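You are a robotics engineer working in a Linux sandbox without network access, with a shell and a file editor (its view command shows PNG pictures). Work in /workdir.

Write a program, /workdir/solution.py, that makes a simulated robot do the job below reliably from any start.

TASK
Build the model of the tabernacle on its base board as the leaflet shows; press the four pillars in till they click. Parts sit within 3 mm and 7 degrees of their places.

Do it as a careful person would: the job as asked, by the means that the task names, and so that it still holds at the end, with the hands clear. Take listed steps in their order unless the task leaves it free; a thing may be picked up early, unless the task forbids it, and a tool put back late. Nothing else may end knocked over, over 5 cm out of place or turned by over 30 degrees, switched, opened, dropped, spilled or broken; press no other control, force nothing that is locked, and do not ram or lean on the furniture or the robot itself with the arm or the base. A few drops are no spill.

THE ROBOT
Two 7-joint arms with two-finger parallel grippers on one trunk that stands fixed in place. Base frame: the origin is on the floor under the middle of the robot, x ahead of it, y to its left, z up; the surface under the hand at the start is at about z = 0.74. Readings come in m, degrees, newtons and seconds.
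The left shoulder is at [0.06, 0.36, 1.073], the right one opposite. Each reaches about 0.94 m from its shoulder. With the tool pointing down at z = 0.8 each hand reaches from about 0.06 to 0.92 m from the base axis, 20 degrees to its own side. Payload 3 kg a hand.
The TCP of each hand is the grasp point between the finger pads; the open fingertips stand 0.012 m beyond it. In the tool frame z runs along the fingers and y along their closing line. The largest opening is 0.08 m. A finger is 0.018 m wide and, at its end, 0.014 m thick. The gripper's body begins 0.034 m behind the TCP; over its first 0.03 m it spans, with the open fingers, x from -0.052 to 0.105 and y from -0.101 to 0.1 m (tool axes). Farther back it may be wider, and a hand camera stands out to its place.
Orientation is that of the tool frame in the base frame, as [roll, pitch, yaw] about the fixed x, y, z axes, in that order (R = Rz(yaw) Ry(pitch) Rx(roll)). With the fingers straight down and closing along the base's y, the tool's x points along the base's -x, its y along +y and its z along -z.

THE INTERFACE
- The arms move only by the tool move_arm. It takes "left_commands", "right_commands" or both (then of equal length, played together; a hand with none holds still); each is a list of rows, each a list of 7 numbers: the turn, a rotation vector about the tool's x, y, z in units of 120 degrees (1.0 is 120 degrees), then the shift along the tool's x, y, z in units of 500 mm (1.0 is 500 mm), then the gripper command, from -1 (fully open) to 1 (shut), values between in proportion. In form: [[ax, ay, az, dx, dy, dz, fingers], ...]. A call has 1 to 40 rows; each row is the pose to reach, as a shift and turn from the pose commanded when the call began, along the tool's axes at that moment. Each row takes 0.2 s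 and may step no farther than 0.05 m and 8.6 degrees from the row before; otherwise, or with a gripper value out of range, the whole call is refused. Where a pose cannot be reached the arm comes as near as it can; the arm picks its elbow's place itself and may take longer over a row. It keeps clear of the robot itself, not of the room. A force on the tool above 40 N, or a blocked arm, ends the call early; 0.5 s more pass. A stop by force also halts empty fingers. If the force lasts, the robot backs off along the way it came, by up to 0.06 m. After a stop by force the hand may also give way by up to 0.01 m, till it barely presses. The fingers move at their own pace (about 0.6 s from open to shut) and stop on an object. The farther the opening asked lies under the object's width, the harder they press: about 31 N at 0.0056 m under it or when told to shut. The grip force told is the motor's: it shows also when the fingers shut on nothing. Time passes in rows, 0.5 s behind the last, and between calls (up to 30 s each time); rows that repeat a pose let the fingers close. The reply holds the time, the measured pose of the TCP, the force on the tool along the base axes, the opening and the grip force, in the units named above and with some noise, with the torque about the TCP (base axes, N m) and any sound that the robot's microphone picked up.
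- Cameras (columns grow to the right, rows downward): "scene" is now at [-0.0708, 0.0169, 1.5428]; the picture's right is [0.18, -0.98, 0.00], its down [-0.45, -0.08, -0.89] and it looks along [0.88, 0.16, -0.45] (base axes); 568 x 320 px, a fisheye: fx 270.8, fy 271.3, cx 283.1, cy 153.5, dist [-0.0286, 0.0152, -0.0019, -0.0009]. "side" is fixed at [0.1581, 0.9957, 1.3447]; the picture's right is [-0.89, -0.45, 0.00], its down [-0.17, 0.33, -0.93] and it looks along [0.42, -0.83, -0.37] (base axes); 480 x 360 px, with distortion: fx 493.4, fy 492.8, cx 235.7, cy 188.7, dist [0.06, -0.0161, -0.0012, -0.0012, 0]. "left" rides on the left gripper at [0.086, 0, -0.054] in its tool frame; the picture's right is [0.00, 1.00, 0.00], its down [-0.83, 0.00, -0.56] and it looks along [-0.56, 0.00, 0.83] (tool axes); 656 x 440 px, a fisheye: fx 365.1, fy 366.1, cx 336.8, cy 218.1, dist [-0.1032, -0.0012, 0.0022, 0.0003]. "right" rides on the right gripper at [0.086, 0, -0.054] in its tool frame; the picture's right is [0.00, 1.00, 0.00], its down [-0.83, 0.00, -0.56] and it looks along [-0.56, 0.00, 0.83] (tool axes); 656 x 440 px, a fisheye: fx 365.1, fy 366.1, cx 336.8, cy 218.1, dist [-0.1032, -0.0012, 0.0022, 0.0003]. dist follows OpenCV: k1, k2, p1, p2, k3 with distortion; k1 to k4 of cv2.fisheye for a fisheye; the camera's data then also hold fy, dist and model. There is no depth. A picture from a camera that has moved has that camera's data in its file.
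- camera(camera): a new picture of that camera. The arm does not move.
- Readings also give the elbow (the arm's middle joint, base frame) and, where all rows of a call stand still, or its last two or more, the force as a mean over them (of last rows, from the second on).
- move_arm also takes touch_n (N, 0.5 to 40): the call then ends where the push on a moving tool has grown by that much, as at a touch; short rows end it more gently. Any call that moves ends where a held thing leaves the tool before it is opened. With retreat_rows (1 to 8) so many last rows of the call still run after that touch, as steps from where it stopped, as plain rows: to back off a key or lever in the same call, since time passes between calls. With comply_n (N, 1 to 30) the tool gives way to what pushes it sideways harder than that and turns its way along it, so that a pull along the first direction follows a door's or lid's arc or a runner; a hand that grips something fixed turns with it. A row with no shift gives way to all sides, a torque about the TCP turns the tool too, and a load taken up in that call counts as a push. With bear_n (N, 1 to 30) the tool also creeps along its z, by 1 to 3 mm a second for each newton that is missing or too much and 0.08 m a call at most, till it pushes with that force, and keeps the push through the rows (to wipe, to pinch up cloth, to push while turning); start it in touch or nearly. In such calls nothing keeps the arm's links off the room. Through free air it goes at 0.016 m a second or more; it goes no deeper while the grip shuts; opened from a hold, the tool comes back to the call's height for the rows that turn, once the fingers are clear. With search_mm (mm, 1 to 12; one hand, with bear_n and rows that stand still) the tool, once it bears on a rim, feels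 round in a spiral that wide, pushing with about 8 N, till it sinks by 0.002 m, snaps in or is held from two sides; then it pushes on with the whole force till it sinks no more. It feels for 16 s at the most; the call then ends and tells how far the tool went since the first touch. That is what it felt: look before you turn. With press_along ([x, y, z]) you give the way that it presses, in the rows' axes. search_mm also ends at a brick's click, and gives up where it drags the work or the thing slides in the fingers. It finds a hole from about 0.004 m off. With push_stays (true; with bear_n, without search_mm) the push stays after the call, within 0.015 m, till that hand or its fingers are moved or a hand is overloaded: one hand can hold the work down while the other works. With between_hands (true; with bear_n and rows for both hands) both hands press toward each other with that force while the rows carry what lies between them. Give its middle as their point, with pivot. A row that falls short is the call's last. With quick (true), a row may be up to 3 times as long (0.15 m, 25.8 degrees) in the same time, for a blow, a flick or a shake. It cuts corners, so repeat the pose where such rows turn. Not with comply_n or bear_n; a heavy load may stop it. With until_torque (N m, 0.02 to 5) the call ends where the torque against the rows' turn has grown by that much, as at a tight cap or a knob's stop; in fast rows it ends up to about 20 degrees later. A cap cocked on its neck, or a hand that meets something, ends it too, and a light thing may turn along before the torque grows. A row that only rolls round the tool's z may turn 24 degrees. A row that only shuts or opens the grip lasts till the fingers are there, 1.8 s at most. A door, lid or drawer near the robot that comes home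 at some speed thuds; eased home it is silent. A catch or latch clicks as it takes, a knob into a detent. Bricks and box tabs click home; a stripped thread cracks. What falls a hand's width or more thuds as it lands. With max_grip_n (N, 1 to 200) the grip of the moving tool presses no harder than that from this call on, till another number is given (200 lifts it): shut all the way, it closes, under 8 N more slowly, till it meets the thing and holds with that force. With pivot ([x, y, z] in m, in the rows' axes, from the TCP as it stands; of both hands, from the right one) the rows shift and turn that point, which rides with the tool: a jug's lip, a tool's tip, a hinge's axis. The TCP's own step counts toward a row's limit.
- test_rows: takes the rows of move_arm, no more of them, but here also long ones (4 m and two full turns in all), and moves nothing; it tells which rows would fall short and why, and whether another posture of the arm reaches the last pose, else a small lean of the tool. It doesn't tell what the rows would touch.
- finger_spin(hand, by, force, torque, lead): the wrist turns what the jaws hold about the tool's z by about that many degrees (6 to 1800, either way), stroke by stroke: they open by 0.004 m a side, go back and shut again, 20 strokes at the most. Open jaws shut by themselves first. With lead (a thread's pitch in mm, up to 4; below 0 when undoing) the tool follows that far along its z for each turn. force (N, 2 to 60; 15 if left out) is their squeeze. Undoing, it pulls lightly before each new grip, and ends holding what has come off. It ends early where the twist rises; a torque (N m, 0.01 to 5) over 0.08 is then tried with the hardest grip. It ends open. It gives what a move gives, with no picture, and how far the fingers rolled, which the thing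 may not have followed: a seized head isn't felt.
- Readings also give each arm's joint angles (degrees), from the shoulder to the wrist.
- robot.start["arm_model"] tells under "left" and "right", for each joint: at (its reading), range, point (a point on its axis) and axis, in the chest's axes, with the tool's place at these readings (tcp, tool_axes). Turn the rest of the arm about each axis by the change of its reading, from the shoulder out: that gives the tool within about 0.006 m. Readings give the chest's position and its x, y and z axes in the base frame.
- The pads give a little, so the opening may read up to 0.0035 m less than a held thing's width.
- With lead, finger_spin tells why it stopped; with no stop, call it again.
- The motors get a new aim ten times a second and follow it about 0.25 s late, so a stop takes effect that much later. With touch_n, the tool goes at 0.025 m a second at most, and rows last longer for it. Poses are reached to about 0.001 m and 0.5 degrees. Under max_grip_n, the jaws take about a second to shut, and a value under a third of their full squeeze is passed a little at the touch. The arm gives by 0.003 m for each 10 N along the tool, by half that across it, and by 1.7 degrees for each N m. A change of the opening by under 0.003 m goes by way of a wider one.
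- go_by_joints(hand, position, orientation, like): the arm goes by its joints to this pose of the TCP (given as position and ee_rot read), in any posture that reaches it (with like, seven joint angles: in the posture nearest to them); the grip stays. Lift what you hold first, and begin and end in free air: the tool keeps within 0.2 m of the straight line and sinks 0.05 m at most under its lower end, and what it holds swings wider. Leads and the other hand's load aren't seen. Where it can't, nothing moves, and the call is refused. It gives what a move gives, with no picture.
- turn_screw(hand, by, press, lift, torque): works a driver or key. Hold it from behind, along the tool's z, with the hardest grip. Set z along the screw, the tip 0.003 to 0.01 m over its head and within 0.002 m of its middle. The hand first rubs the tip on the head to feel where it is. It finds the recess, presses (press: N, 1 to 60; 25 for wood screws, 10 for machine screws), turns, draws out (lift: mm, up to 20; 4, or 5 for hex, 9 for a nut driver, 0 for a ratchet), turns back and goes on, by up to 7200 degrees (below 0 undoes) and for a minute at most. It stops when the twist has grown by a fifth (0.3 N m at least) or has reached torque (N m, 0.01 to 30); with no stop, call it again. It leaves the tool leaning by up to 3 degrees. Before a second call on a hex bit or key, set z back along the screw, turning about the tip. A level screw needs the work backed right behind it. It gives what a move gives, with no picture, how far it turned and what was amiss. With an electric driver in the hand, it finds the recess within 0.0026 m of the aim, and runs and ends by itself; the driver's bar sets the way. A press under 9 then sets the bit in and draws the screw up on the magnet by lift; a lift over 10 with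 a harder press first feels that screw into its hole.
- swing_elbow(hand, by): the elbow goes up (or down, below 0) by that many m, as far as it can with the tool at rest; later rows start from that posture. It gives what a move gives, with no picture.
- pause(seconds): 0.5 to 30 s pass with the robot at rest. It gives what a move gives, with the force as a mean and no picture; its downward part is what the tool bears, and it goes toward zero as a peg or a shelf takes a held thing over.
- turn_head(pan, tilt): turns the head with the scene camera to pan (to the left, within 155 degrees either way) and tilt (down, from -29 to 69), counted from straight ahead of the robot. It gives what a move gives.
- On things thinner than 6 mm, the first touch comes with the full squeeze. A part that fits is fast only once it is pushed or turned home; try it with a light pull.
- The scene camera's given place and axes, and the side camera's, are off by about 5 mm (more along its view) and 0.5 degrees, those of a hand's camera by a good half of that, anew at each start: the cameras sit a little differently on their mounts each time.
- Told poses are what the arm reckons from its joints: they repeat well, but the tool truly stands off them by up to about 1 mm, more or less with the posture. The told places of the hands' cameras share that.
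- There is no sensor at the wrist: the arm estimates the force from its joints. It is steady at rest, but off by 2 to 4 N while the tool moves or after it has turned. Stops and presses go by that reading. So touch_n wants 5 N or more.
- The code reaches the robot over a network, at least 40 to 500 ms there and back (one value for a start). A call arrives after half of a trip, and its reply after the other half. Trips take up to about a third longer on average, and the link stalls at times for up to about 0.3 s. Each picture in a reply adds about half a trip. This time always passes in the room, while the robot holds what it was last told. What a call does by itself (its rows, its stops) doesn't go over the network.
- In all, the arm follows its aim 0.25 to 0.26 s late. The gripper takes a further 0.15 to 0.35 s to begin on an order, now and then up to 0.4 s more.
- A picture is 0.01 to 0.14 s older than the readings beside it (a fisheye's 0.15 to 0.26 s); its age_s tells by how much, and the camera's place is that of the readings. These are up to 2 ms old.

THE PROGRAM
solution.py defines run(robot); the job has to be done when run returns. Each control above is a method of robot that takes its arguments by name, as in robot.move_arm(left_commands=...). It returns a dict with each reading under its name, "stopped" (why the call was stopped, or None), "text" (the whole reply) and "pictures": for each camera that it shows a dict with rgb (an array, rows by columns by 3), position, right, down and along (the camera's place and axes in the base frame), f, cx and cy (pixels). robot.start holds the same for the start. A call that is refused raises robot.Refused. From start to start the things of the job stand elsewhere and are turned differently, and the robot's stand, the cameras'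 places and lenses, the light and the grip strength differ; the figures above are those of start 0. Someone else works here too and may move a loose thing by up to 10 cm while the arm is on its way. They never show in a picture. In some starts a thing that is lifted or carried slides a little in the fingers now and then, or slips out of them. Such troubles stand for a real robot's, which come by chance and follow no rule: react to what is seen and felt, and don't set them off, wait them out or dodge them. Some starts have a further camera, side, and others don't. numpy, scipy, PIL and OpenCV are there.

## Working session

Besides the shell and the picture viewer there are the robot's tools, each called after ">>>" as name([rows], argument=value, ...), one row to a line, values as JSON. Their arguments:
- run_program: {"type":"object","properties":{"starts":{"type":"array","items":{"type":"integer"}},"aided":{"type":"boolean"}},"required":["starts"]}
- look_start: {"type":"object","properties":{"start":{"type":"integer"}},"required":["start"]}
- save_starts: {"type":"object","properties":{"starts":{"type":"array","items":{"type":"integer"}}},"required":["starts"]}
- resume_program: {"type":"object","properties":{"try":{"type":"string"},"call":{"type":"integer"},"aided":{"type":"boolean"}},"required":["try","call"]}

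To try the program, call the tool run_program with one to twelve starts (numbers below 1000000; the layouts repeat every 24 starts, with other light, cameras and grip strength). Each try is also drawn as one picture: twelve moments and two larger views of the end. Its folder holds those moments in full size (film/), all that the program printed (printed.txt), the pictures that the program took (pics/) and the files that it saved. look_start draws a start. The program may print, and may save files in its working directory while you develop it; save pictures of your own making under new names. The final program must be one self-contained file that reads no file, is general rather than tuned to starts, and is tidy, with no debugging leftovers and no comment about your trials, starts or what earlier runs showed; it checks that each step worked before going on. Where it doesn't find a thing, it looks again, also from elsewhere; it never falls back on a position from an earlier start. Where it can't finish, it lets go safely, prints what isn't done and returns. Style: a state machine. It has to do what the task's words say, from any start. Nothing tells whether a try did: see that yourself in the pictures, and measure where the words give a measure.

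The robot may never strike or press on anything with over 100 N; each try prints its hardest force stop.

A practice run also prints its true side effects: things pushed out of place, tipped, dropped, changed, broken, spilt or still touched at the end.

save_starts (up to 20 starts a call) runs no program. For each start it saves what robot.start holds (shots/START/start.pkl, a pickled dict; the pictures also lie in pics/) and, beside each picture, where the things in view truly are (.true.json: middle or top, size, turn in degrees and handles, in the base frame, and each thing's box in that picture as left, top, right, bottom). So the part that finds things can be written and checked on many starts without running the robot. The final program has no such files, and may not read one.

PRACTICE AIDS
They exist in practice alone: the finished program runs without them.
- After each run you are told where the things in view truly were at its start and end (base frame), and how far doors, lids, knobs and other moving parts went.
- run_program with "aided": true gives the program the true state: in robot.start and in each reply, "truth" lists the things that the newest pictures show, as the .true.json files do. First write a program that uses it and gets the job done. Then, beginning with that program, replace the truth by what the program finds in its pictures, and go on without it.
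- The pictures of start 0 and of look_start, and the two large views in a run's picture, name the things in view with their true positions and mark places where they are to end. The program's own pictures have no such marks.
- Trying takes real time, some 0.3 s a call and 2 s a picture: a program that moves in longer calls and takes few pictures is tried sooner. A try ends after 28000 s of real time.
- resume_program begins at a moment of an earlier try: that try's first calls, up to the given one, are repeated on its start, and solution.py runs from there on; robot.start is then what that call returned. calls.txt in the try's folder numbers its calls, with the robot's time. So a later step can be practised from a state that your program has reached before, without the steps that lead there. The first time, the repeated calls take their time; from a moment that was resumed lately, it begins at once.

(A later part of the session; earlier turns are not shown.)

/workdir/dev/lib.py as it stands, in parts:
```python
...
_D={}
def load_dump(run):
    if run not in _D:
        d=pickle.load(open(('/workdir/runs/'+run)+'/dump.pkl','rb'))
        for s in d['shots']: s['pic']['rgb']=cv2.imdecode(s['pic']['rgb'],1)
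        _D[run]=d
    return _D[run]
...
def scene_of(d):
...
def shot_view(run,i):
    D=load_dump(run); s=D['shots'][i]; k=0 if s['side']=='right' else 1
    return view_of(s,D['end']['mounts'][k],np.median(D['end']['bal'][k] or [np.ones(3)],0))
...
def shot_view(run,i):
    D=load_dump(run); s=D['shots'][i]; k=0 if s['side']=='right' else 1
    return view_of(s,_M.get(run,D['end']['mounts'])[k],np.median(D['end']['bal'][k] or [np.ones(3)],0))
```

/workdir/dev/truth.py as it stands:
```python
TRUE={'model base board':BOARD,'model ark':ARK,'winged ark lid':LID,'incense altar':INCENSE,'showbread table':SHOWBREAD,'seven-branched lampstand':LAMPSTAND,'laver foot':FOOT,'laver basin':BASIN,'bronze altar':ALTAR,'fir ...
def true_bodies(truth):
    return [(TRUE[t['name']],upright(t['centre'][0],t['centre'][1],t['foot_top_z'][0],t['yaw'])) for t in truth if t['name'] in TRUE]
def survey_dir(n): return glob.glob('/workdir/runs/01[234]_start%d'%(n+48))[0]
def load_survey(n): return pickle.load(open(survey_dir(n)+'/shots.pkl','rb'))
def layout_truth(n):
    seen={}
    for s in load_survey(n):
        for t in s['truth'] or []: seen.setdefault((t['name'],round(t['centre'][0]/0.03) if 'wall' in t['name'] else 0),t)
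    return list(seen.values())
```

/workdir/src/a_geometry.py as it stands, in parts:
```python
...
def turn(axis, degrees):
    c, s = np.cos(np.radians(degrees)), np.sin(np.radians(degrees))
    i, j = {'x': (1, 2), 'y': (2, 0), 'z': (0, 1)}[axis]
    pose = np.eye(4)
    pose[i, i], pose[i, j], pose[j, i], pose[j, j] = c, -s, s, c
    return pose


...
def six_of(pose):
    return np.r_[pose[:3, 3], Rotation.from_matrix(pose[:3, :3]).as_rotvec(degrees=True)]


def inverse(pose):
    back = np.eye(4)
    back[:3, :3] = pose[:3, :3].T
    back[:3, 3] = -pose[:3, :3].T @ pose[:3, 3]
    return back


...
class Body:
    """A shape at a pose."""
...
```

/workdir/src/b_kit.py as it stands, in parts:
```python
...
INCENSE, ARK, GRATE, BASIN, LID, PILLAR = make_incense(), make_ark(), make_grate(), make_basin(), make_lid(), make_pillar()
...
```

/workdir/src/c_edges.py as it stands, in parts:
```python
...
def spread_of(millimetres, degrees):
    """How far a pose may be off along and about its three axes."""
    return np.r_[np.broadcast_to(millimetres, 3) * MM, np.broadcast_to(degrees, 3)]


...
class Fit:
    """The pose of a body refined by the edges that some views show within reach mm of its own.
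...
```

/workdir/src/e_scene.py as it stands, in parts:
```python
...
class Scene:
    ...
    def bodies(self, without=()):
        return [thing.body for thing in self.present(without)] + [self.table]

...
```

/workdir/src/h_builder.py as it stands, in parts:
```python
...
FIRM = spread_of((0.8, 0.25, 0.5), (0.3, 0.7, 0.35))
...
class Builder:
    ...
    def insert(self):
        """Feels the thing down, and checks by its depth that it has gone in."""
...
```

```bash
cd /workdir && cat src/g_planner.py
```

```text
# ---------------------------------------------------------------- choosing grips and ways

RELEASE = 8 * MM


@functools.lru_cache(maxsize=None)
def grips_of(kind, rough):
    """The tool's poses in a kind's frame whose pads hold it and that otherwise keep off it, with their widths and their costs.

    Rough grips take it from any side and also askew. They do for fetching it out of a corner, not for fitting it in.
    """
    grips = [(spot_on(*point, direction - 90), width * MM, 0.0) for point, direction, width in kind.grips]
    for direction, (roll, z) in itertools.product(range(0, 180, 10), kind.rough if rough else ()):
        centre = spot_on(0, 0, z, direction - 90) @ turn('x', roll)
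        near = [solid.corners for solid in kind.shape.solids if -6 < solid.corners[:, 2].max() / MM - z]
        width = np.ptp(apply(inverse(centre), np.concatenate(near))[:, 1])
        grips.append((centre, np.ceil(width / (2 * MM)) * 2 * MM, 4.0 + abs(roll) / 6))
    rows = []
    for centre, width, cost in grips:
        orbit = np.array([centre @ turn('y', tilt) @ DOWN @ turn('z', flip) @ shift(z=-PAD_POINT)
                          for tilt in np.arange(0, 360, 5) for flip in (0, 180)])
        free = HAND.clearance(orbit, kind.boxes) > 3 * MM
        free &= finger_boxes(width + RELEASE).clearance(orbit, kind.boxes) > 0.3 * MM
        for pose in orbit[free]:
            x, y, z = apply(inverse(pose), kind.shape.points).T
            proud = np.abs(y[(np.abs(x) < 10 * MM) & (z > -8 * MM) & (z < FINGERTIP + 1.2 * MM)]) - width / 2
            if not np.any((proud > 0.8 * MM) & (proud < RELEASE)):
                rows.append((pose, width, cost))
    return tuple(np.array(column) for column in zip(*rows))


def crowding(clearance, least, ample):
    """A cost that grows as a clearance (in m) falls from ample to least (in mm), and is endless below that."""
    return np.where(clearance < least * MM, np.inf, ((ample - clearance / MM) / (ample - least)).clip(0) ** 2)


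def hand_cost(tools, gaps, obstacles):
    """How cramped the hand is at each pose, with the fingers at each gap."""
    rows = np.c_[tools.reshape(-1, 16), gaps].round(5)
    _, first, back = np.unique(rows, axis=0, return_index=True, return_inverse=True)
    tools, gaps = tools[first], gaps[first]
    cost = 3 * crowding(HAND.clearance(tools, obstacles), 3, 16)
    for gap in np.unique(gaps[np.isfinite(cost)]):
        some = np.isfinite(cost) & (gaps == gap)
        cost[some] += 1.5 * crowding(finger_boxes(gap).clearance(tools[some], obstacles), 0.4, 6)
    return cost[back.ravel()]


def entry_cost(tools, widths, obstacles):
    """How cramped the hand is round a thing at each pose with the best opening of the fingers, and that opening."""
    costs, best = np.full(len(tools), np.inf), np.zeros(len(tools))
    for spare, extra in ((22, 0), (14, 0.3), (8, 1), (5, 1.6), (2.6, 2.4)):
        some, openings = np.flatnonzero(costs > extra), np.minimum(widths + spare * MM, WIDEST)
        cost = hand_cost(tools[some], openings[some], obstacles) + extra if len(some) else costs[some]
        better = cost < costs[some]
        costs[some[better]], best[some[better]] = cost[better], openings[some[better]]
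    return costs, best


def reach_cost(arm, tools):
    """How awkward each pose is for the arm."""
    slant = np.degrees(np.arccos(np.clip(-tools[..., 2, 2], -1, 1)))
    wound = (np.abs(arm.kinematics.roll(tools)) - 135).clip(0)
    return (2 * crowding(0.719 - arm.kinematics.stretch(tools), 9, 50) + np.where(slant > 80, np.inf, (slant / 30) ** 2)
            + (wound / 25) ** 2)


class Goal:
    """Where a thing is to go: a spot so deep in a host or else on the table, and the seat that it fills there, if any."""

    def __init__(self, spot, host=None, depth=0.0, seat=None):
        self.spot, self.host, self.depth, self.seat = spot, host, depth, seat

    @property
    def pose(self):
        return self.host.pose @ self.spot if self.host else self.spot


class Move:
    """How an arm brings a thing to a goal: the tool's pose in the thing's frame, the width there and the opening before.

    If the move slides, the thing stays in its stand and serves as a handle to slide that stand over the table.
    """

    def __init__(self, arm, thing, goal, grip, width, opening, cost):
        self.arm, self.thing, self.goal, self.grip, self.width, self.opening = arm, thing, goal, grip, width, opening
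        self.cost, self.slides, self.way = cost, False, (goal.pose - thing.pose)[:3, 3]


def cheapest(moves):
    return min(filter(None, moves), key=lambda move: move.cost, default=None)


def plan_move(arms, thing, goals, obstacles, later_obstacles=None, rough=False):
    """The best way for one of the arms to bring the thing from where it is to one of the goals, or None."""
    later_obstacles = later_obstacles or obstacles
    grips, widths, extras = grips_of(thing.kind, rough)
    extras = extras + sum(3.0 * (np.abs(grips - grip).max((1, 2)) < 0.2) for grip in thing.failed_grips)
    if thing.fallen:
        picks = thing.pose @ grips
        lowest = picks[:, 2] @ (0, 0, FINGERTIP, 1) - 9 * MM * np.abs(picks[:, 2, 0]) - (widths / 2 + 0.018) * np.abs(picks[:, 2, 1])
        picks[:, 2, 3] += (apply(thing.pose, thing.kind.shape.corners)[:, 2].min() + 1.8 * MM - lowest).clip(0, 5.5 * MM)
        grips = inverse(thing.pose) @ picks
    picks, places = thing.pose @ grips, np.array([goal.pose for goal in goals])[:, None] @ grips
    if thing.kind in PUSHED:
        extras = np.where((picks - thing.pose)[:, :3, 3] @ (goals[0].pose - thing.pose)[:3, 3] > 0, np.inf, extras)
    costs = np.array([reach_cost(arm, picks) + reach_cost(arm, places) for arm in arms]) + extras
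    some = np.isfinite(costs).any((0, 1))
    if not some.any():
        return None
    entries, openings = np.full((2, len(grips)), np.inf)
    entries[some], openings[some] = entry_cost(picks[some], widths[some], obstacles)
    costs += entries
    some = np.isfinite(costs).any(0)
    if not some.any():
        return None
    costs[:, some] += hand_cost(places[some], np.broadcast_to(widths + RELEASE, some.shape)[some], later_obstacles)
    costs += [0.3 * ((arm.kinematics.roll(picks) - arm.kinematics.roll(places)) / 180) ** 2 for arm in arms]
    known = {}

    def reachable(arm, tool, boxes):
        key = (arm, tool.round(4).tobytes())
        if key not in known:
            known[key] = arm.kinematics.posture(tool, boxes) is not None
        return known[key]

    for index in np.argsort(costs, axis=None):
        side, goal, grip = np.unravel_index(index, costs.shape)
        if np.isinf(costs.flat[index]) or len(known) > 60:
            return None
        if reachable(arms[side], places[goal, grip], later_obstacles) and reachable(arms[side], picks[grip], obstacles):
            return Move(arms[side], thing, goals[goal], grips[grip], widths[grip], openings[grip], costs.flat[index])
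    return None


class Planner:
    """Chooses the next move toward filling a seat: the part's own, or one that first brings it near or makes room."""

    EASY, EXTRA, HOPELESS = 4.5, 2.5, 40.0

    def __init__(self, scene, arms):
        self.scene, self.arms = scene, arms

    def plan(self, thing, goals, rough=False):
        return plan_move(self.arms, thing, goals, self.scene.obstacles(self.scene.riders(thing)), rough=rough)

    def fingertip_over(self, point):
        """The arm and the tool's pose that best have the end of one shut finger at the point."""
        tools = np.array([upright(*point, yaw) @ turn('y', tilt) @ DOWN @ shift(0, 7 * MM, -FINGERTIP)
                          for yaw in range(0, 360, 15) for tilt in (0, -7, 7, -14, 14)])
        obstacles = self.scene.obstacles()
        costs = [reach_cost(arm, tools) + 3 * crowding(HAND.clearance(tools, obstacles), 3, 16) for arm in self.arms]
        for index in np.argsort(costs, axis=None)[:min(30, np.isfinite(costs).sum())]:
            arm, tool = self.arms[index // len(tools)], tools[index % len(tools)]
            if arm.kinematics.posture(tool, obstacles) is not None:
                return arm, tool
        return None, None

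    def draw_near(self, kind):
        """The first move for sliding the board or the rack toward the robot, if that gains much."""
        stand = self.scene.one(kind)
        poses = [pose for pose in self.berths(stand, 0.05) if stand.pose[0, 3] - pose[0, 3] > 0.015]
        return next(filter(None, (self.slide(stand, pose) for pose in poses)), None)

    def push_home(self):
        """The first move for pushing back the leaflet, once no part waits beside it, or the rack, once the model is built."""
        scene = self.scene
        waiting = [thing.pose[:2, 3] for thing in scene.present() if thing.kind not in LOADS and not thing.seat]
        for kind, along in ((LEAFLET, (0, 1, 0)), (RACK, (1, 0, 0))):
            stand = scene.one(kind)
            way = apply(inverse(stand.pose), stand.home[:3, 3]) * along
            if np.linalg.norm(way) > 0.02 and not (self.beside_leaflet(waiting, way[1]) if kind is LEAFLET else waiting):
                move = self.slide(stand, stand.pose @ shift(*way))
                if move:
                    return move
        return None

    def beside_leaflet(self, places, side):
        """Whether one of the places is beside the leaflet, to its left or, with a side below zero, to its right."""
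        foot = self.scene.one(LEAFLET).pose[:2, 3]
        return any(x > foot[0] - 0.06 and (y - foot[1]) * side > 0 for x, y in places)

    def next_move(self, seat):
        cost, move = self.difficulty(seat)
        if cost > self.EASY + self.EXTRA:
            for thing, pose, first in self.rearrangements(seat):
                if first.cost < cost:
                    with self.scene.supposing(thing, pose):
                        after = self.difficulty(seat)[0] + first.cost
                    cost, move = (after, first) if after < cost else (cost, move)
        return move

    def difficulty(self, seat):
        """What it costs to fill the seat as things stand, and the first move for it; without one, how far from possible it is."""
        host = self.scene.one(seat.host)
        goals = [Goal(spot, host, seat.depth, seat) for spot in seat.kind.alike(seat.spot)]
        parts = [thing for thing in self.scene.present() if thing.kind is seat.kind and not thing.seat]
        move = cheapest(self.plan(thing, goals) for thing in parts)
        if not move or move.cost > self.EASY:
            move = cheapest([move] + [self.detour(thing, goals) for thing in parts if thing.kind in FURNITURE or thing.fallen])
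        if move:
            return move.cost, move
        taken = cheapest(self.plan(thing, [Goal(thing.pose)], True) for thing in parts)
        with self.scene.supposing(parts[0], goals[0].pose):
            put = self.plan(parts[0], goals[:1])
        return self.HOPELESS + sum(end.cost if end else self.HOPELESS for end in (taken, put)), None

    def free_spots(self, thing, lane=None):
        """A few roomy places on the table's front where the thing can stand for a while."""
        scene = self.scene
        others = sum((other.boxes for other in scene.present([thing])), lane or Boxes.of([]))
        grid = np.mgrid[scene.low[0] + 0.04:scene.low[0] + 0.3:0.015, scene.low[1] + 0.12:scene.high[1] - 0.04:0.015].reshape(2, -1).T
        low, high = (others.distance(np.c_[grid, np.full(len(grid), scene.top + z)]) for z in (0.008, 0.08))
        score = 3 * low.clip(0, 0.06) + high.clip(0, 0.12) - 0.25 * np.linalg.norm(grid - (scene.low[0] + 0.06, 0), axis=1)
        score[low < thing.kind.shape.radius + 0.008] = -np.inf
        spots = []
        while len(spots) < 3 and np.isfinite(score.max()):
            spots.append(grid[score.argmax()])
            score[np.linalg.norm(grid - spots[-1], axis=1) < 0.07] = -np.inf
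        return spots

    def resting_places(self, thing, lane=None):
        """For each place where the thing can stand for a while, in its stand if it has one, the goals that turn it there."""
        if thing.kind not in FURNITURE:
            return self.stand_places(thing)
        yaws = yaw_of(self.scene.one(BOARD).pose) + np.arange(0, 360, max(45, 180 / thing.kind.turns))
        return [[Goal(upright(*spot, self.scene.top, yaw)) for yaw in yaws] for spot in self.free_spots(thing, lane)]

    def stand_places(self, thing):
        scene, kind = self.scene, thing.kind
        if kind in FURNITURE:
            return []
        stand, depth = (scene.one(HOLDER), 17.5 * MM) if kind is PILLAR else (scene.one(RACK), 8 * MM)
        taken = [other.pose for other in scene.riders(stand) if other is not thing and other is not stand]
        return [[Goal(turned, stand, depth) for turned in kind.alike(spot)] for load, spot in LOADS[stand.kind]
                if (load in WALLS) == (kind in WALLS) and all(apart(stand.pose @ spot, pose)[0] > 0.015 for pose in taken)]

    def refuge(self, move):
        """The goal where the thing in the hand is best put away as it is held, or None."""
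        goals, obstacles = sum(self.resting_places(move.thing), []), self.scene.obstacles()
        if not goals:
            return None
        tools = np.array([goal.pose @ move.grip for goal in goals])
        costs = reach_cost(move.arm, tools) + hand_cost(tools, np.full(len(tools), move.width + RELEASE), obstacles)
        return next((goals[index] for index in np.argsort(costs)[:np.isfinite(costs).sum()]
                     if move.arm.kinematics.posture(tools[index], obstacles) is not None), None)

    def detour(self, thing, goals):
        """A move that sets the thing down where it can be gripped anew, at the cost of both moves."""
        moves = []
        for place in self.resting_places(thing):
            first = self.plan(thing, place, True)
            if first:
                with self.scene.supposing(thing, first.goal.pose):
                    second = self.plan(thing, goals)
                if second:
                    first.cost += second.cost + self.EXTRA * (1 + thing.detours)
                    moves.append(first)
        return cheapest(moves)

    def rearrangements(self, seat):
        """Changes that may make room, each as a thing, its new pose and the first move toward that."""
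        scene = self.scene
        parts = [thing.pose[:2, 3] for thing in scene.present() if thing.kind is seat.kind and not thing.seat]
        for thing in scene.present():
            if thing.kind in FURNITURE and not thing.host and 0 < min(np.linalg.norm(thing.pose[:2, 3] - parts, axis=1)) < 0.13:
                move = self.clear_away(thing)
                if move:
                    yield thing, move.goal.pose, move
        for stand in map(scene.one, LOADS):
            for pose in self.berths(stand, 0.01):
                if stand.kind is not LEAFLET or self.beside_leaflet(parts, (stand.pose - pose)[1, 3]):
                    move = self.slide(stand, pose)
                    if move:
                        yield stand, pose, move

    def clear_away(self, thing, lane=None):
        move = cheapest(self.plan(thing, place, True) for place in self.resting_places(thing, lane))
        if move:
            move.cost = 0.3 * move.cost + self.EXTRA * (1 + thing.detours)
        return move

    def berths(self, stand, rim):
        """Poses to which a stand may slide; the panels stay as far as the rim from the table's front.

        The board and the holder stay near their homes. The rack and the leaflet are pushed back later.
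        """
        place = stand.pose[:3, 3]
        if stand.kind is RACK:
            foremost = min([thing.pose[0, 3] for thing in self.scene.riders(stand)[1:]] + [place[0] + 0.01])
            most = (foremost - self.scene.low[0] - rim) / stand.pose[0, 0]
            ways = np.r_[np.arange(-most, -0.015, 0.04), np.arange(0.06, self.scene.low[0] + 0.37 - place[0], 0.06)]
            aims = [stand.pose @ shift(way) for way in ways]
        elif stand.kind is LEAFLET:
            aims = [stand.pose @ shift(y=side * way) for side in SIGNS for way in (0.045, 0.08, 0.12)]
        elif stand.kind is BOARD:
            aims = [shift(*stand.home[:2, 3] + (-0.042, 0) - place[:2]) @ stand.pose]
        else:
            ways = [apply(turn('z', yaw), unit((thing.pose[:3, 3] - place) * (1, 1, 0)))
                    for thing in self.scene.riders(stand) if thing is not stand for yaw in (-15, 15)]
            aims = [shift(*0.042 * way) @ stand.pose for way in ways]
            aims = [aim for aim in aims if apart(aim, stand.home)[0] < 0.044]
        fixed = [thing for thing in self.scene.present(self.scene.riders(stand)) if thing.host or thing.kind not in FURNITURE]
        poses = []
        for aim in aims:
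            lane = self.lane(stand, aim)
            room = [boxes.clearance(np.eye(4), sum((thing.boxes for thing in fixed), Boxes.of([])))[0] for boxes in lane]
            clear = np.cumprod((np.array(room) > min(0.004, room[0] - 0.5 * MM))).sum() - 1
            pose = shift(*(aim[:3, 3] - place) * clear / (len(lane) - 1)) @ stand.pose
            if self.scene.inside(pose[:3, 3], 0.035) and all(apart(pose, other)[0] > 0.012 for other in poses + [stand.pose]):
                poses.append(pose)
        return poses

    def lane(self, stand, pose):
        """The boxes of a stand and its load at each step of a straight slide to the pose."""
        boxes, way = sum((thing.boxes for thing in self.scene.riders(stand)), Boxes.of([])), pose[:3, 3] - stand.pose[:3, 3]
        return [boxes.at(shift(*part * way)) for part in np.linspace(0, 1, 15)]

    def slide(self, stand, pose):
        """The first move for sliding a stand to the pose: the slide itself, or taking a small part out of its lane."""
        scene, way = self.scene, pose[:3, 3] - stand.pose[:3, 3]
        lane = sum(self.lane(stand, pose)[1:], Boxes.of([]))
        loose = [thing for thing in scene.present() if thing.kind in FURNITURE and not thing.host]
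        clearing = [self.clear_away(thing, lane) for thing in loose if thing.boxes.clearance(np.eye(4), lane)[0] < 0.004]
        if not all(clearing):
            return None
        gone, moves = [move.thing for move in clearing], []
        for handle in self.handles(stand, way):
            with scene.supposing(stand, pose):
                goal, later = Goal(handle.pose), scene.obstacles([handle] + gone)
            move = plan_move(self.arms, handle, [goal], scene.obstacles([handle] + gone), later)
            if move:
                tools = [shift(*part * way) @ handle.pose @ move.grip for part in np.linspace(0, 1, 12)]
                hand = HAND + finger_boxes(move.opening)
                if hand.clearance(tools, scene.obstacles(scene.riders(stand) + gone)).min() > 2 * MM:
                    move.slides, move.cost = True, 0.3 * move.cost + self.EXTRA + 3 * np.linalg.norm(way)
                    moves.append(move)
        if not moves:
            return None
        first = clearing[0] if clearing else cheapest(moves)
        first.cost = cheapest(moves).cost + sum(move.cost for move in clearing)
        return first

    def handles(self, stand, way):
        """By what a stand can be slid this way without turning much."""
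        loads = [thing for thing in self.scene.riders(stand) if thing is not stand]
        if stand.kind is HOLDER:
            return [thing for thing in loads if unit((thing.pose - stand.pose)[:2, 3]) @ unit(way[:2]) > 0.9]
        if stand.kind is RACK and loads:
            return sorted(loads, key=lambda thing: thing.pose[0, 3])[:2]
        return [stand]


def plan_way(arm, target, obstacles, load=None):
    """The lowest clear way to the target, as the poses and postures between which the joints turn evenly, or None.

    The load is the boxes of what the hand holds, in the tool's frame. Near its ends the way may be as narrow as they are.
    """
    kinematics, hand = arm.kinematics, HAND + finger_boxes(max(arm.gap, arm.opening))
    hand = hand + load if load else hand
    end = kinematics.posture(target, obstacles, arm.joints)
    if end is None:
        return None
    ends = np.array([arm.pose, target])
    room = hand.clearance(ends, obstacles) - 1.5 * MM

    def stop_near(pose, joints):
        found = kinematics.solve(pose, joints[None], any_roll=True)
        return (kinematics.forward(found)[0][0], found[0]) if len(found) else None

    def connect(a, b, splits=2):
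        """The stops after a that lead to b; a stretch that strays from the straight line is split."""
        joints = a[1] + np.linspace(0, 1, 7 + 2 * int(np.abs(b[1] - a[1]).max() / 0.08))[:, None] * (b[1] - a[1])
        tools = kinematics.forward(joints)[0]
        strays = tools[:, :3, 3] - np.linspace(tools[0, :3, 3], tools[-1, :3, 3], len(tools))
        if np.linalg.norm(strays, axis=1).max() > 0.05 or np.abs(strays[:, 2]).max() > 0.02:
            half = len(tools) // 2
            middle = splits and stop_near(shift(*-strays[half]) @ tools[half], joints[half])
            first = middle and connect(a, middle, splits - 1)
            second = first and connect(middle, b, splits - 1)
            return first + second if second else None
        needed = (room + 0.08 * np.linalg.norm(tools[:, None, :2, 3] - ends[:, :2, 3], axis=2)).min(1).clip(None, 0.012)
        clear = np.all(hand.clearance(tools, obstacles) > needed) and kinematics.clearance(joints, obstacles).min() > 0.008
        return [b] if clear else None

    for rise, inset in sorted(itertools.product((0, 0.025, 0.05, 0.08, 0.12, 0.17, 0.23), (0, 0.06, 0.14)), key=sum):
        height, branches = ends[:, 2, 3].min() + rise, [[(arm.pose, arm.joints)], [(target, end)]]
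        for branch in branches:
            pose = branch[0][0]
            raised = shift(z=max(0, height - pose[2, 3])) @ pose
            for via in (raised, shift(*inset * unit(np.array([0.5, -0.15, pose[2, 3]]) - pose[:3, 3])) @ raised):
                if branch[-1] and apart(via, branch[-1][0])[0] > 5 * MM:
                    branch.append(stop_near(via, branch[-1][1]))
        stops, way = branches[0] + branches[1][::-1], []
        for a, b in zip(stops, stops[1:]):
            stretch = a and b and connect(a, b)
            if not stretch:
                break
            way += stretch
        else:
            return way
    return None
```

```bash
cd /workdir && python3 dev/lg.py 032_start124 225 330 f | cut -c1-420 | head -60
```

```text
RELEASE 228
CHECK 231 |p45 B r2 q0.90 [0.2 0 -0.2] [0 0 0] n725; incense altar r2 q0.75 [0 -0.1 0] [0 0 -0.2] n89;
CHOOSE 233 => right ark seat cost 1.6 slant 15 open 18/40 at [622. -260 740] to [749.9 -30.8 755.5] (0s);
APPROACH 233 |p46 locate share 0.57; ark r2 q0.76 [0.3 0.7 0.1] [0 0 0.3] n173;
GRASP 239 |p47 ark r2 q0.63 [0.1 0.4 0.2] [0 0 0.2] n190; shut 17.6 for 18.0;
LIFT 245
CARRY 245 |p48 B r2 q0.85 [0.2 0.1 0.2] [-0.1 -0.1 0.1] n755; ark hand r2 q0.58 [0.7 -0.1 0.3] [0 0 0] n127; ark hand r4 q0.63 [-1. 0 3.3] [0 -2.7 0] n140; ark hand r4 q0.64 [0 0 -0.3] [0 -2.7 -0.1] n140; ark hand r4 q0.64 [1. 0 -4.] [0 -2.7 -0.1] n140; ark hand r4 q0.37 [1.7 -0.1 -3.5] [0.1 2.7 -0.1] n132;
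ALIGN 251 feel -> [0.2 0.2 6.2] F [0.1 2.6 -0.1] gap 17.2; |p49 B r2 q0.84 [-0.1 -0.2 0.2] [0 0 0] n749; ark hand r2 q0.57 [0.6 0.2 0.6] [-0.1 -0.1 0.1] n121; ark hand r4 q0.62 [0.6 0.2 1.6] [-0.1 -2.8 0] n126; ark hand r4 q0.59 [1.6 0.2 -2.] [-0.1 -3.5 -0.1] n110; ark hand r4 q0.53 [-2.4 0.2 -3.5] [-0.1 9.1 0] n147; ark hand r4 q0.30 [5.8 0.1 -3.3] [0 3. 0] n144;
INSERT 255 feel -> [0.8 0.2 2.9] F [1.2 0.3 0] gap 17.2;
ALIGN 260 |p50 B r2 q0.84 [-0.1 -0.5 0.2] [0 0 0.2] n749; ark hand r2 q0.58 [0.5 0.2 0.6] [-0.1 0 0.1] n124; ark hand r4 q0.63 [-0.8 0.2 2.9] [-0.1 -2.6 -0.1] n125; ark hand r4 q0.58 [-0.2 0.1 -0.3] [-0.1 -2.4 -0.1] n109; ark hand r4 q0.52 [-2.7 0.2 -3.4] [-0.2 9. 0] n145; ark hand r4 q0.33 [5. -0.2 -1.2] [0.1 1.7 0.1] n145;
INSERT 263 feel -> [-0.4 1.1 6.9] F [-1.6 -1.4 0.1] gap 17.2;
ALIGN 267 feel -> [-0.2 0.5 7.1] F [1. -1. 2.7] gap 17.2; |p51 B r2 q0.84 [0.2 0.3 -0.1] [0 0 0] n757; ark hand r2 q0.56 [0.5 0.2 0.6] [-0.1 0 0.1] n124; ark hand r4 q0.60 [-0.2 0.2 2.1] [-0.1 -2.2 0] n124; ark hand r4 q0.59 [-0.3 0.1 -0.3] [0 -2.5 -0.1] n110; ark hand r4 q0.60 [0.2 0.1 -4.1] [0 -1.5 -0.1] n123; ark hand r4 q0.36 [3.1 0 -4.7] [0 3.3 0.1] n137;
INSERT 271 feel -> [0.7 -0.5 2.7] F [-0.5 0.5 -0.1] gap 17.2;
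ALIGN 277 |p52 B r2 q0.84 [0.2 -0.5 0.1] [0 0 0.1] n747; ark hand r2 q0.54 [0.7 0.2 0.5] [-0.1 0.1 0.1] n128; ark hand r4 q0.60 [-1.1 0.1 3.2] [-0.1 -1.9 -0.1] n124; ark hand r4 q0.56 [-0.4 0.1 -0.2] [-0.1 -2. -0.1] n108; ark hand r4 q0.49 [-0.2 0.1 -3.2] [-0.1 0.8 -0.1] n112; ark hand r4 q0.46 [1.5 0.1 -6.1] [-0.1 0.6 0] n131;
INSERT 280 feel -> [0.9 0 2.7] F [1.8 -1.2 0.3] gap 17.2;
ALIGN 285 |p53 B r2 q0.84 [-0.1 0 -0.2] [0 0 0] n743; ark hand r2 q0.57 [0.8 0.2 0.6] [-0.1 0.1 0.1] n122; ark hand r4 q0.61 [-1. 0.2 3.] [-0.1 -1.6 -0.1] n124; ark hand r4 q0.62 [-0.4 0.1 -0.3] [-0.1 -1.5 -0.1] n124; ark hand r4 q0.57 [0.4 0.1 -3.9] [-0.1 -1.4 -0.1] n110; ark hand r4 q0.46 [1.2 0.2 -5.9] [-0.1 1.1 -0.1] n131;
INSERT 288 feel -> [1.4 0.2 2.9] F [0.4 0 0.5] gap 17.2;
ALIGN 292 |p54 B r2 q0.84 [0 -0.4 0.1] [0 0 0] n748; ark hand r2 q0.55 [0.6 0.2 0.6] [-0.1 0.1 0] n122; ark hand r4 q0.63 [-1.1 0.2 3.] [-0.1 -1.5 -0.1] n120; ark hand r4 q0.59 [-0.4 0.1 -0.5] [-0.1 -1.4 -0.1] n109; ark hand r4 q0.60 [0.3 0.1 -4.1] [-0.1 -1.2 -0.1] n121; ark hand r4 q0.34 [3.7 -0.2 -2.4] [0.1 4.5 0.1] n145;
INSERT 295 feel -> [0.9 0.4 2.6] F [-0.1 -2.1 0.9] gap 17.2;
ALIGN 304 |p55 B r2 q0.85 [0 0.2 -0.1] [0 0 0] n762; ark hand r2 q0.57 [0.7 0.3 0.6] [-0.1 0.1 0.1] n123; ark hand r4 q0.60 [0.2 0.3 1.8] [-0.1 -1.6 0] n120; ark hand r4 q0.61 [0 0.2 -0.8] [-0.1 -1.3 0] n119; ark hand r4 q0.58 [0 0.2 -4.4] [-0.1 0.4 -0.1] n120; ark hand r4 q0.35 [3.6 -0.1 -2.5] [0.1 3.6 0.1] n144;
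INSERT 307 feel -> [-0.3 -1.5 6.6] F [0 -0.2 2.8] gap 17.2;
ALIGN 312 feel -> [0.2 0.2 6.4] F [-2.1 1.7 -0.3] gap 17.2; |p56 B r2 q0.84 [-0.1 0.2 0.1] [0 0 0] n753; ark hand r2 q0.57 [0.7 0.2 0.7] [-0.1 0.1 0.1] n119; ark hand r4 q0.61 [-0.9 0.1 2.9] [-0.1 -1.4 -0.1] n107; ark hand r4 q0.61 [-0.3 0.1 -0.5] [-0.1 -1.2 -0.1] n107; ark hand r4 q0.60 [0.4 0.1 -4.1] [-0.1 -1.1 -0.1] n110; ark hand r4 q0.53 [-1.1 0 -5.8] [0.1 3.3 -0.1] n129;
INSERT 316 feel -> [-0.2 0.8 6.1] F [1.6 -1.2 0.9] gap 17.2;
ALIGN 321 |p57 B r2 q0.84 [0.1 -0.2 -0.2] [0.1 0 0] n756; ark hand r2 q0.62 [0.8 0.2 0.7] [-0.1 0.1 0.1] n119; ark hand r4 q0.67 [-0.9 0.2 3.] [-0.1 -1.3 -0.1] n126; ark hand r4 q0.66 [-0.3 0.2 -0.4] [-0.1 -1.2 -0.1] n128; ark hand r4 q0.67 [0.4 0.2 -4.] [-0.1 -1.2 -0.1] n127; ark hand r4 q0.46 [0.2 0.2 -6.8] [-0.1 4.8 0] n131;
INSERT 324 feel -> [1.3 -0.6 2.8] F [-0.1 0.8 1.] gap 17.2;
ALIGN 328 |p58 B r2 q0.84 [0.2 0 0.1] [0 0 0] n747; ark hand r2 q0.59 [0.7 0.3 0.6] [-0.1 0.1 0.1] n120; ark hand r4 q0.62 [-1.3 0.2 3.2] [-0.1 -1.3 -0.1] n107; ark hand r4 q0.62 [-0.5 0.2 -0.3] [-0.1 -1.2 -0.1] n107; ark hand r4 q0.62 [0.3 0.2 -4.] [-0.1 -1.2 -0.1] n110; ark hand r4 q0.39 [1.6 -0.1 -4.1] [0.1 3.9 0] n137;
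```

```bash
cd /workdir && python3 dev/lg.py 032_start129 390 470 f | cut -c1-420 | head -40
```

```text
RELEASE 393
CHECK 395 |p68 B r2 q0.92 [0.3 0 0] [0 0 0] n657; lampstand r2 q0.84 [0.3 -0.4 0.1] [0.1 0 0.3] n127;
CHOOSE 397 => right fire grate seat cost 4.0 slant 15 open 16/38 at [850 -529. 740] to [754.9 -309. 776.9] (0s);
APPROACH 397 |p69 locate share 0.39; fire grate r2 q0.66 [0.4 1.6 0.4] [0 0 2.1] n109;
GRASP 403 |p70 fire grate r2 q0.54 [0 -0.4 -0.2] [0 0 -0.7] n75; fire grate r1 q0.54 [0 -0.9 -0.2] [0 0 -1.2] n73; fire grate r4 q0.53 [0 -0.3 -0.2] [0 0 -0.3] n74; shut 15.7 for 16.2;
LIFT 411
CARRY 411 |p71 B r2 q0.77 [-0.4 0.1 0] [0 -0.2 0] n294; bronze altar r2 q0.81 [-0.4 0.4 0] [0.1 0 0] n153; fire grate hand r2 q0.43 [0.3 -0.1 0.1] [0 0.1 0] n84; fire grate hand r4 q0.44 [-0.1 0.1 0.8] [0.1 -2.6 -0.1] n83; fire grate hand r4 q0.44 [-1.5 -0.1 -2.5] [0.1 -3.7 -0.1] n85; fire grate hand r4 q0.19 [-2.2 0.1 0] [0 -2.6 0] n96; fire grate hand r4 q0.13 [-0.4 0.3 1.2] [-0.1 -6.5 0] n139;
ALIGN 417 feel -> [0.3 -0.3 10.1] F [-0.3 -0.2 0.3] gap 15.7; |p72 B r2 q0.76 [0.1 0.2 -0.2] [0.1 -0.1 0.1] n270; bronze altar r2 q0.85 [-0.2 0.1 0] [0.1 0 -0.2] n119; fire grate hand r2 q0.41 [0.2 0 0.2] [0 0.1 0] n70; fire grate hand r4 q0.45 [1.3 -0.4 -0.8] [0.1 1.8 -0.1] n72; fire grate hand r4 q0.45 [-1.5 0 -2.9] [0.1 -1.2 -0.1] n70; fire grate hand r4 q0.29 [-0.6 0.4 -1.8] [-0.1 0.5 0] n69; fire grate hand r4 q
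INSERT 421 feel -> [0.2 0.2 7.] F [-0.9 -1.2 0.1] gap 15.7;
ALIGN 427 |p73 B r2 q0.78 [0 0 -0.2] [0 0 -0.1] n266; bronze altar r2 q0.84 [-0.4 0.3 0] [-0.1 0.1 1.] n115; fire grate hand r2 q0.41 [0.2 -0.1 0.3] [0.1 0 0] n72; fire grate hand r4 q0.40 [0.2 -0.2 0.1] [0.1 0.5 -0.1] n73; fire grate hand r4 q0.49 [-1.5 -0.1 -2.6] [0.1 -3.2 -0.1] n73; fire grate hand r4 q0.27 [-1.3 0.4 -0.9] [-0.1 0.7 0] n68; fire grate hand r4 q0.12 [1.6 0 -2.7] [0 3.8 0] n93;
INSERT 430 feel -> [0.3 -0.9 7.5] F [-0.9 0.4 0.2] gap 15.7;
ALIGN 439 |p74 B r2 q0.77 [-0.3 -0.1 0] [0 0 0] n270; bronze altar r2 q0.84 [-0.2 0.2 0] [-0.2 0 0.8] n120; fire grate hand r2 q0.40 [0 -0.1 0] [0.1 0 0] n66; fire grate hand r4 q0.42 [0.5 -0.3 -0.5] [0.1 2.6 -0.1] n69; fire grate hand r4 q0.39 [-1.3 -0.2 -3.7] [0.1 0.2 -0.1] n67; fire grate hand r4 q0.25 [0.5 0.3 -1.7] [-0.1 1.6 0.1] n61; fire grate hand r4 q0.15 [-0.2 0.1 -1.7] [0 4.4 0] n59;
INSERT 442 feel -> [0.5 0.5 7.5] F [-0.4 -1.3 2.1] gap 15.7;
ALIGN 448 |p75 B r2 q0.77 [-0.1 0.3 0] [0 -0.1 0.1] n272; bronze altar r2 q0.83 [-0.5 -0.1 0] [0 0.1 0.3] n118; fire grate hand r2 q0.40 [0.1 -0.2 0] [0.1 0 0] n72; fire grate hand r4 q0.48 [0.9 -0.4 -0.7] [0.1 1.7 -0.1] n73; fire grate hand r4 q0.32 [-1.2 -0.4 -3.4] [0.2 2.2 -0.2] n73; fire grate hand r4 q0.26 [-1.7 0.3 -1.1] [-0.1 -3.3 0] n68; fire grate hand r4 q0.15 [-0.2 0 -2.] [0 5.2 0] n63;
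INSERT 451 feel -> [1.2 0.1 7.3] F [1.1 -0.4 -0.8] gap 15.7;
ALIGN 457 |p76 B r2 q0.77 [-0.2 -0.1 0] [0 -0.1 0] n277; bronze altar r2 q0.85 [-0.5 0.3 0] [-0.1 0.2 0.3] n117; fire grate hand r2 q0.36 [1.6 -0.1 0.8] [0 0 0] n81; fire grate hand r4 q0.48 [1.9 -0.3 1.5] [0.1 -0.5 -0.1] n79; fire grate hand r4 q0.51 [0.2 -0.2 -1.7] [0.1 -1.2 -0.1] n78; fire grate hand r4 q0.55 [-1.5 0 -4.8] [0.1 -2.1 -0.1] n78; fire grate hand r4 q0.28 [-1.2 0.2 -2.6] [-0.1 4.4 0] n74; |p77 B r2 q0
INSERT 463 feel -> [-0.7 -0.3 7.1] F [-1.4 -0.4 -0.9] gap 15.5;
ALIGN 469 |p78 B r2 q0.74 [0 -0.2 -0.2] [0 0 0] n310; bronze altar r2 q0.85 [-0.7 0 0] [-0.2 0.2 0.3] n129; fire grate hand r2 q0.51 [0.1 0 -0.1] [0.1 0 -0.1] n91; fire grate hand r4 q0.51 [0.3 -0.1 -0.4] [0.1 0.6 -0.1] n92; fire grate hand r4 q0.51 [-0.9 0 -3.9] [0.1 -0.2 -0.1] n92; fire grate hand r4 q0.22 [0.1 0.2 -1.9] [-0.1 6.5 0.1] n101; fire grate hand r4 q0.18 [-0.9 0.1 -2.5] [-0.1 2.8 0] n99;
```

```bash
cd /workdir && export OMP_NUM_THREADS=1 OPENBLAS_NUM_THREADS=1 && cat > dev/t46.py <<'EOF'
import sys; sys.path.insert(0,'dev')
from lib import *
np.set_printoptions(precision=1)
for run in sorted(r.split('/')[-1] for r in glob.glob('runs/03[12]_*')):
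    try: D=load_dump(run)
    except Exception as e: continue
    out=run; n=0
    for i,s in enumerate(D['shots']):
        st=s['state']
        if st['move'] and st['held'] is not None and st['things'][st['move']['thing']][0]=='fire grate' and s['tag'] in('carry','align') and n<4:
            n+=1; v=shot_view(run,i); sc=scene_of(D['shots'][i+1]['state']); g=sc.things[st['move']['thing']]
            taken=inverse(st['move']['grip']); others=sc.bodies([g]); P=v.tool@taken
            f0=Fit([v],Body(GRATE.shape,P),others,FIRM,1.8,v.tool)
            fs=[Fit([v],Body(GRATE.shape,P@turn('z',y)),others,spread_of((0.5,0.5,0.4),(0.4,0.4,5)),1.8) for y in (0,-6,6)]
            out+='\n  p%d q%.2f |'%(i,f0.quality)+' '.join('q%.2f y%.1f'%(f.quality,six_of(inverse(P)@f.pose)[5]) for f in fs)
    print(out,flush=True); _D.clear()
EOF
python3 dev/t46.py
```

```text
031_start112Traceback (most recent call last):
  File "/workdir/dev/t46.py", line 16, in <module>
    print(out,flush=True); _D.clear()
                           ^^
NameError: name '_D' is not defined. Did you mean: 'D'?
```

```bash
cd /workdir && export OMP_NUM_THREADS=1 OPENBLAS_NUM_THREADS=1 && sed -i 's/_D.clear()/sys.modules["lib"]._D.clear()/' dev/t46.py && python3 dev/t46.py
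```

```text
031_start112
032_start120
  p83 q0.75 |q0.78 y-1.5 q0.78 y-1.7 q0.78 y-1.1
  p84 q0.69 |q0.71 y-1.1 q0.71 y-1.4 q0.71 y-0.8
032_start121
  p52 q0.82 |q0.82 y-0.2 q0.82 y-0.4 q0.82 y-0.1
  p53 q0.76 |q0.75 y-0.4 q0.75 y-0.7 q0.75 y-0.0
032_start122
  p51 q0.82 |q0.82 y0.4 q0.82 y0.3 q0.82 y0.5
  p52 q0.28 |q0.28 y0.4 q0.29 y-0.7 q0.45 y1.5
  p53 q0.72 |q0.72 y0.9 q0.72 y0.4 q0.71 y1.4
  p54 q0.63 |q0.63 y1.1 q0.39 y-1.6 q0.62 y1.7
032_start123
  p55 q0.70 |q0.70 y0.3 q0.71 y0.0 q0.70 y0.5
  p56 q0.67 |q0.65 y0.3 q0.64 y-0.4 q0.61 y1.3
032_start124
  p90 q0.78 |q0.77 y0.1 q0.77 y-0.1 q0.77 y0.4
  p91 q0.82 |q0.82 y0.0 q0.82 y-0.3 q0.82 y0.3
032_start125
  p64 q0.57 |q0.58 y-0.7 q0.56 y-1.0 q0.57 y-0.3
  p68 q0.73 |q0.74 y0.4 q0.73 y0.3 q0.74 y0.6
  p69 q0.73 |q0.75 y0.7 q0.75 y0.4 q0.75 y1.0
032_start126
  p58 q0.74 |q0.74 y-0.1 q0.74 y-0.4 q0.74 y0.1
  p59 q0.70 |q0.71 y-0.2 q0.71 y-0.5 q0.70 y0.1
032_start127
  p58 q0.85 |q0.85 y-0.1 q0.85 y-0.2 q0.85 y0.1
  p59 q0.80 |q0.79 y-0.0 q0.79 y-0.3 q0.80 y0.3
032_start128
  p64 q0.83 |q0.84 y-0.6 q0.84 y-0.7 q0.84 y-0.4
  p65 q0.82 |q0.81 y-0.2 q0.82 y-0.4 q0.82 y0.1
032_start129
  p71 q0.43 |q0.76 y6.2 q0.76 y5.9 q0.77 y6.5
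  p72 q0.41 |q0.71 y5.6 q0.70 y5.3 q0.70 y6.0
  p73 q0.41 |q0.69 y5.4 q0.69 y5.0 q0.69 y5.9
  p74 q0.40 |q0.70 y5.8 q0.70 y5.5 q0.70 y6.2
```

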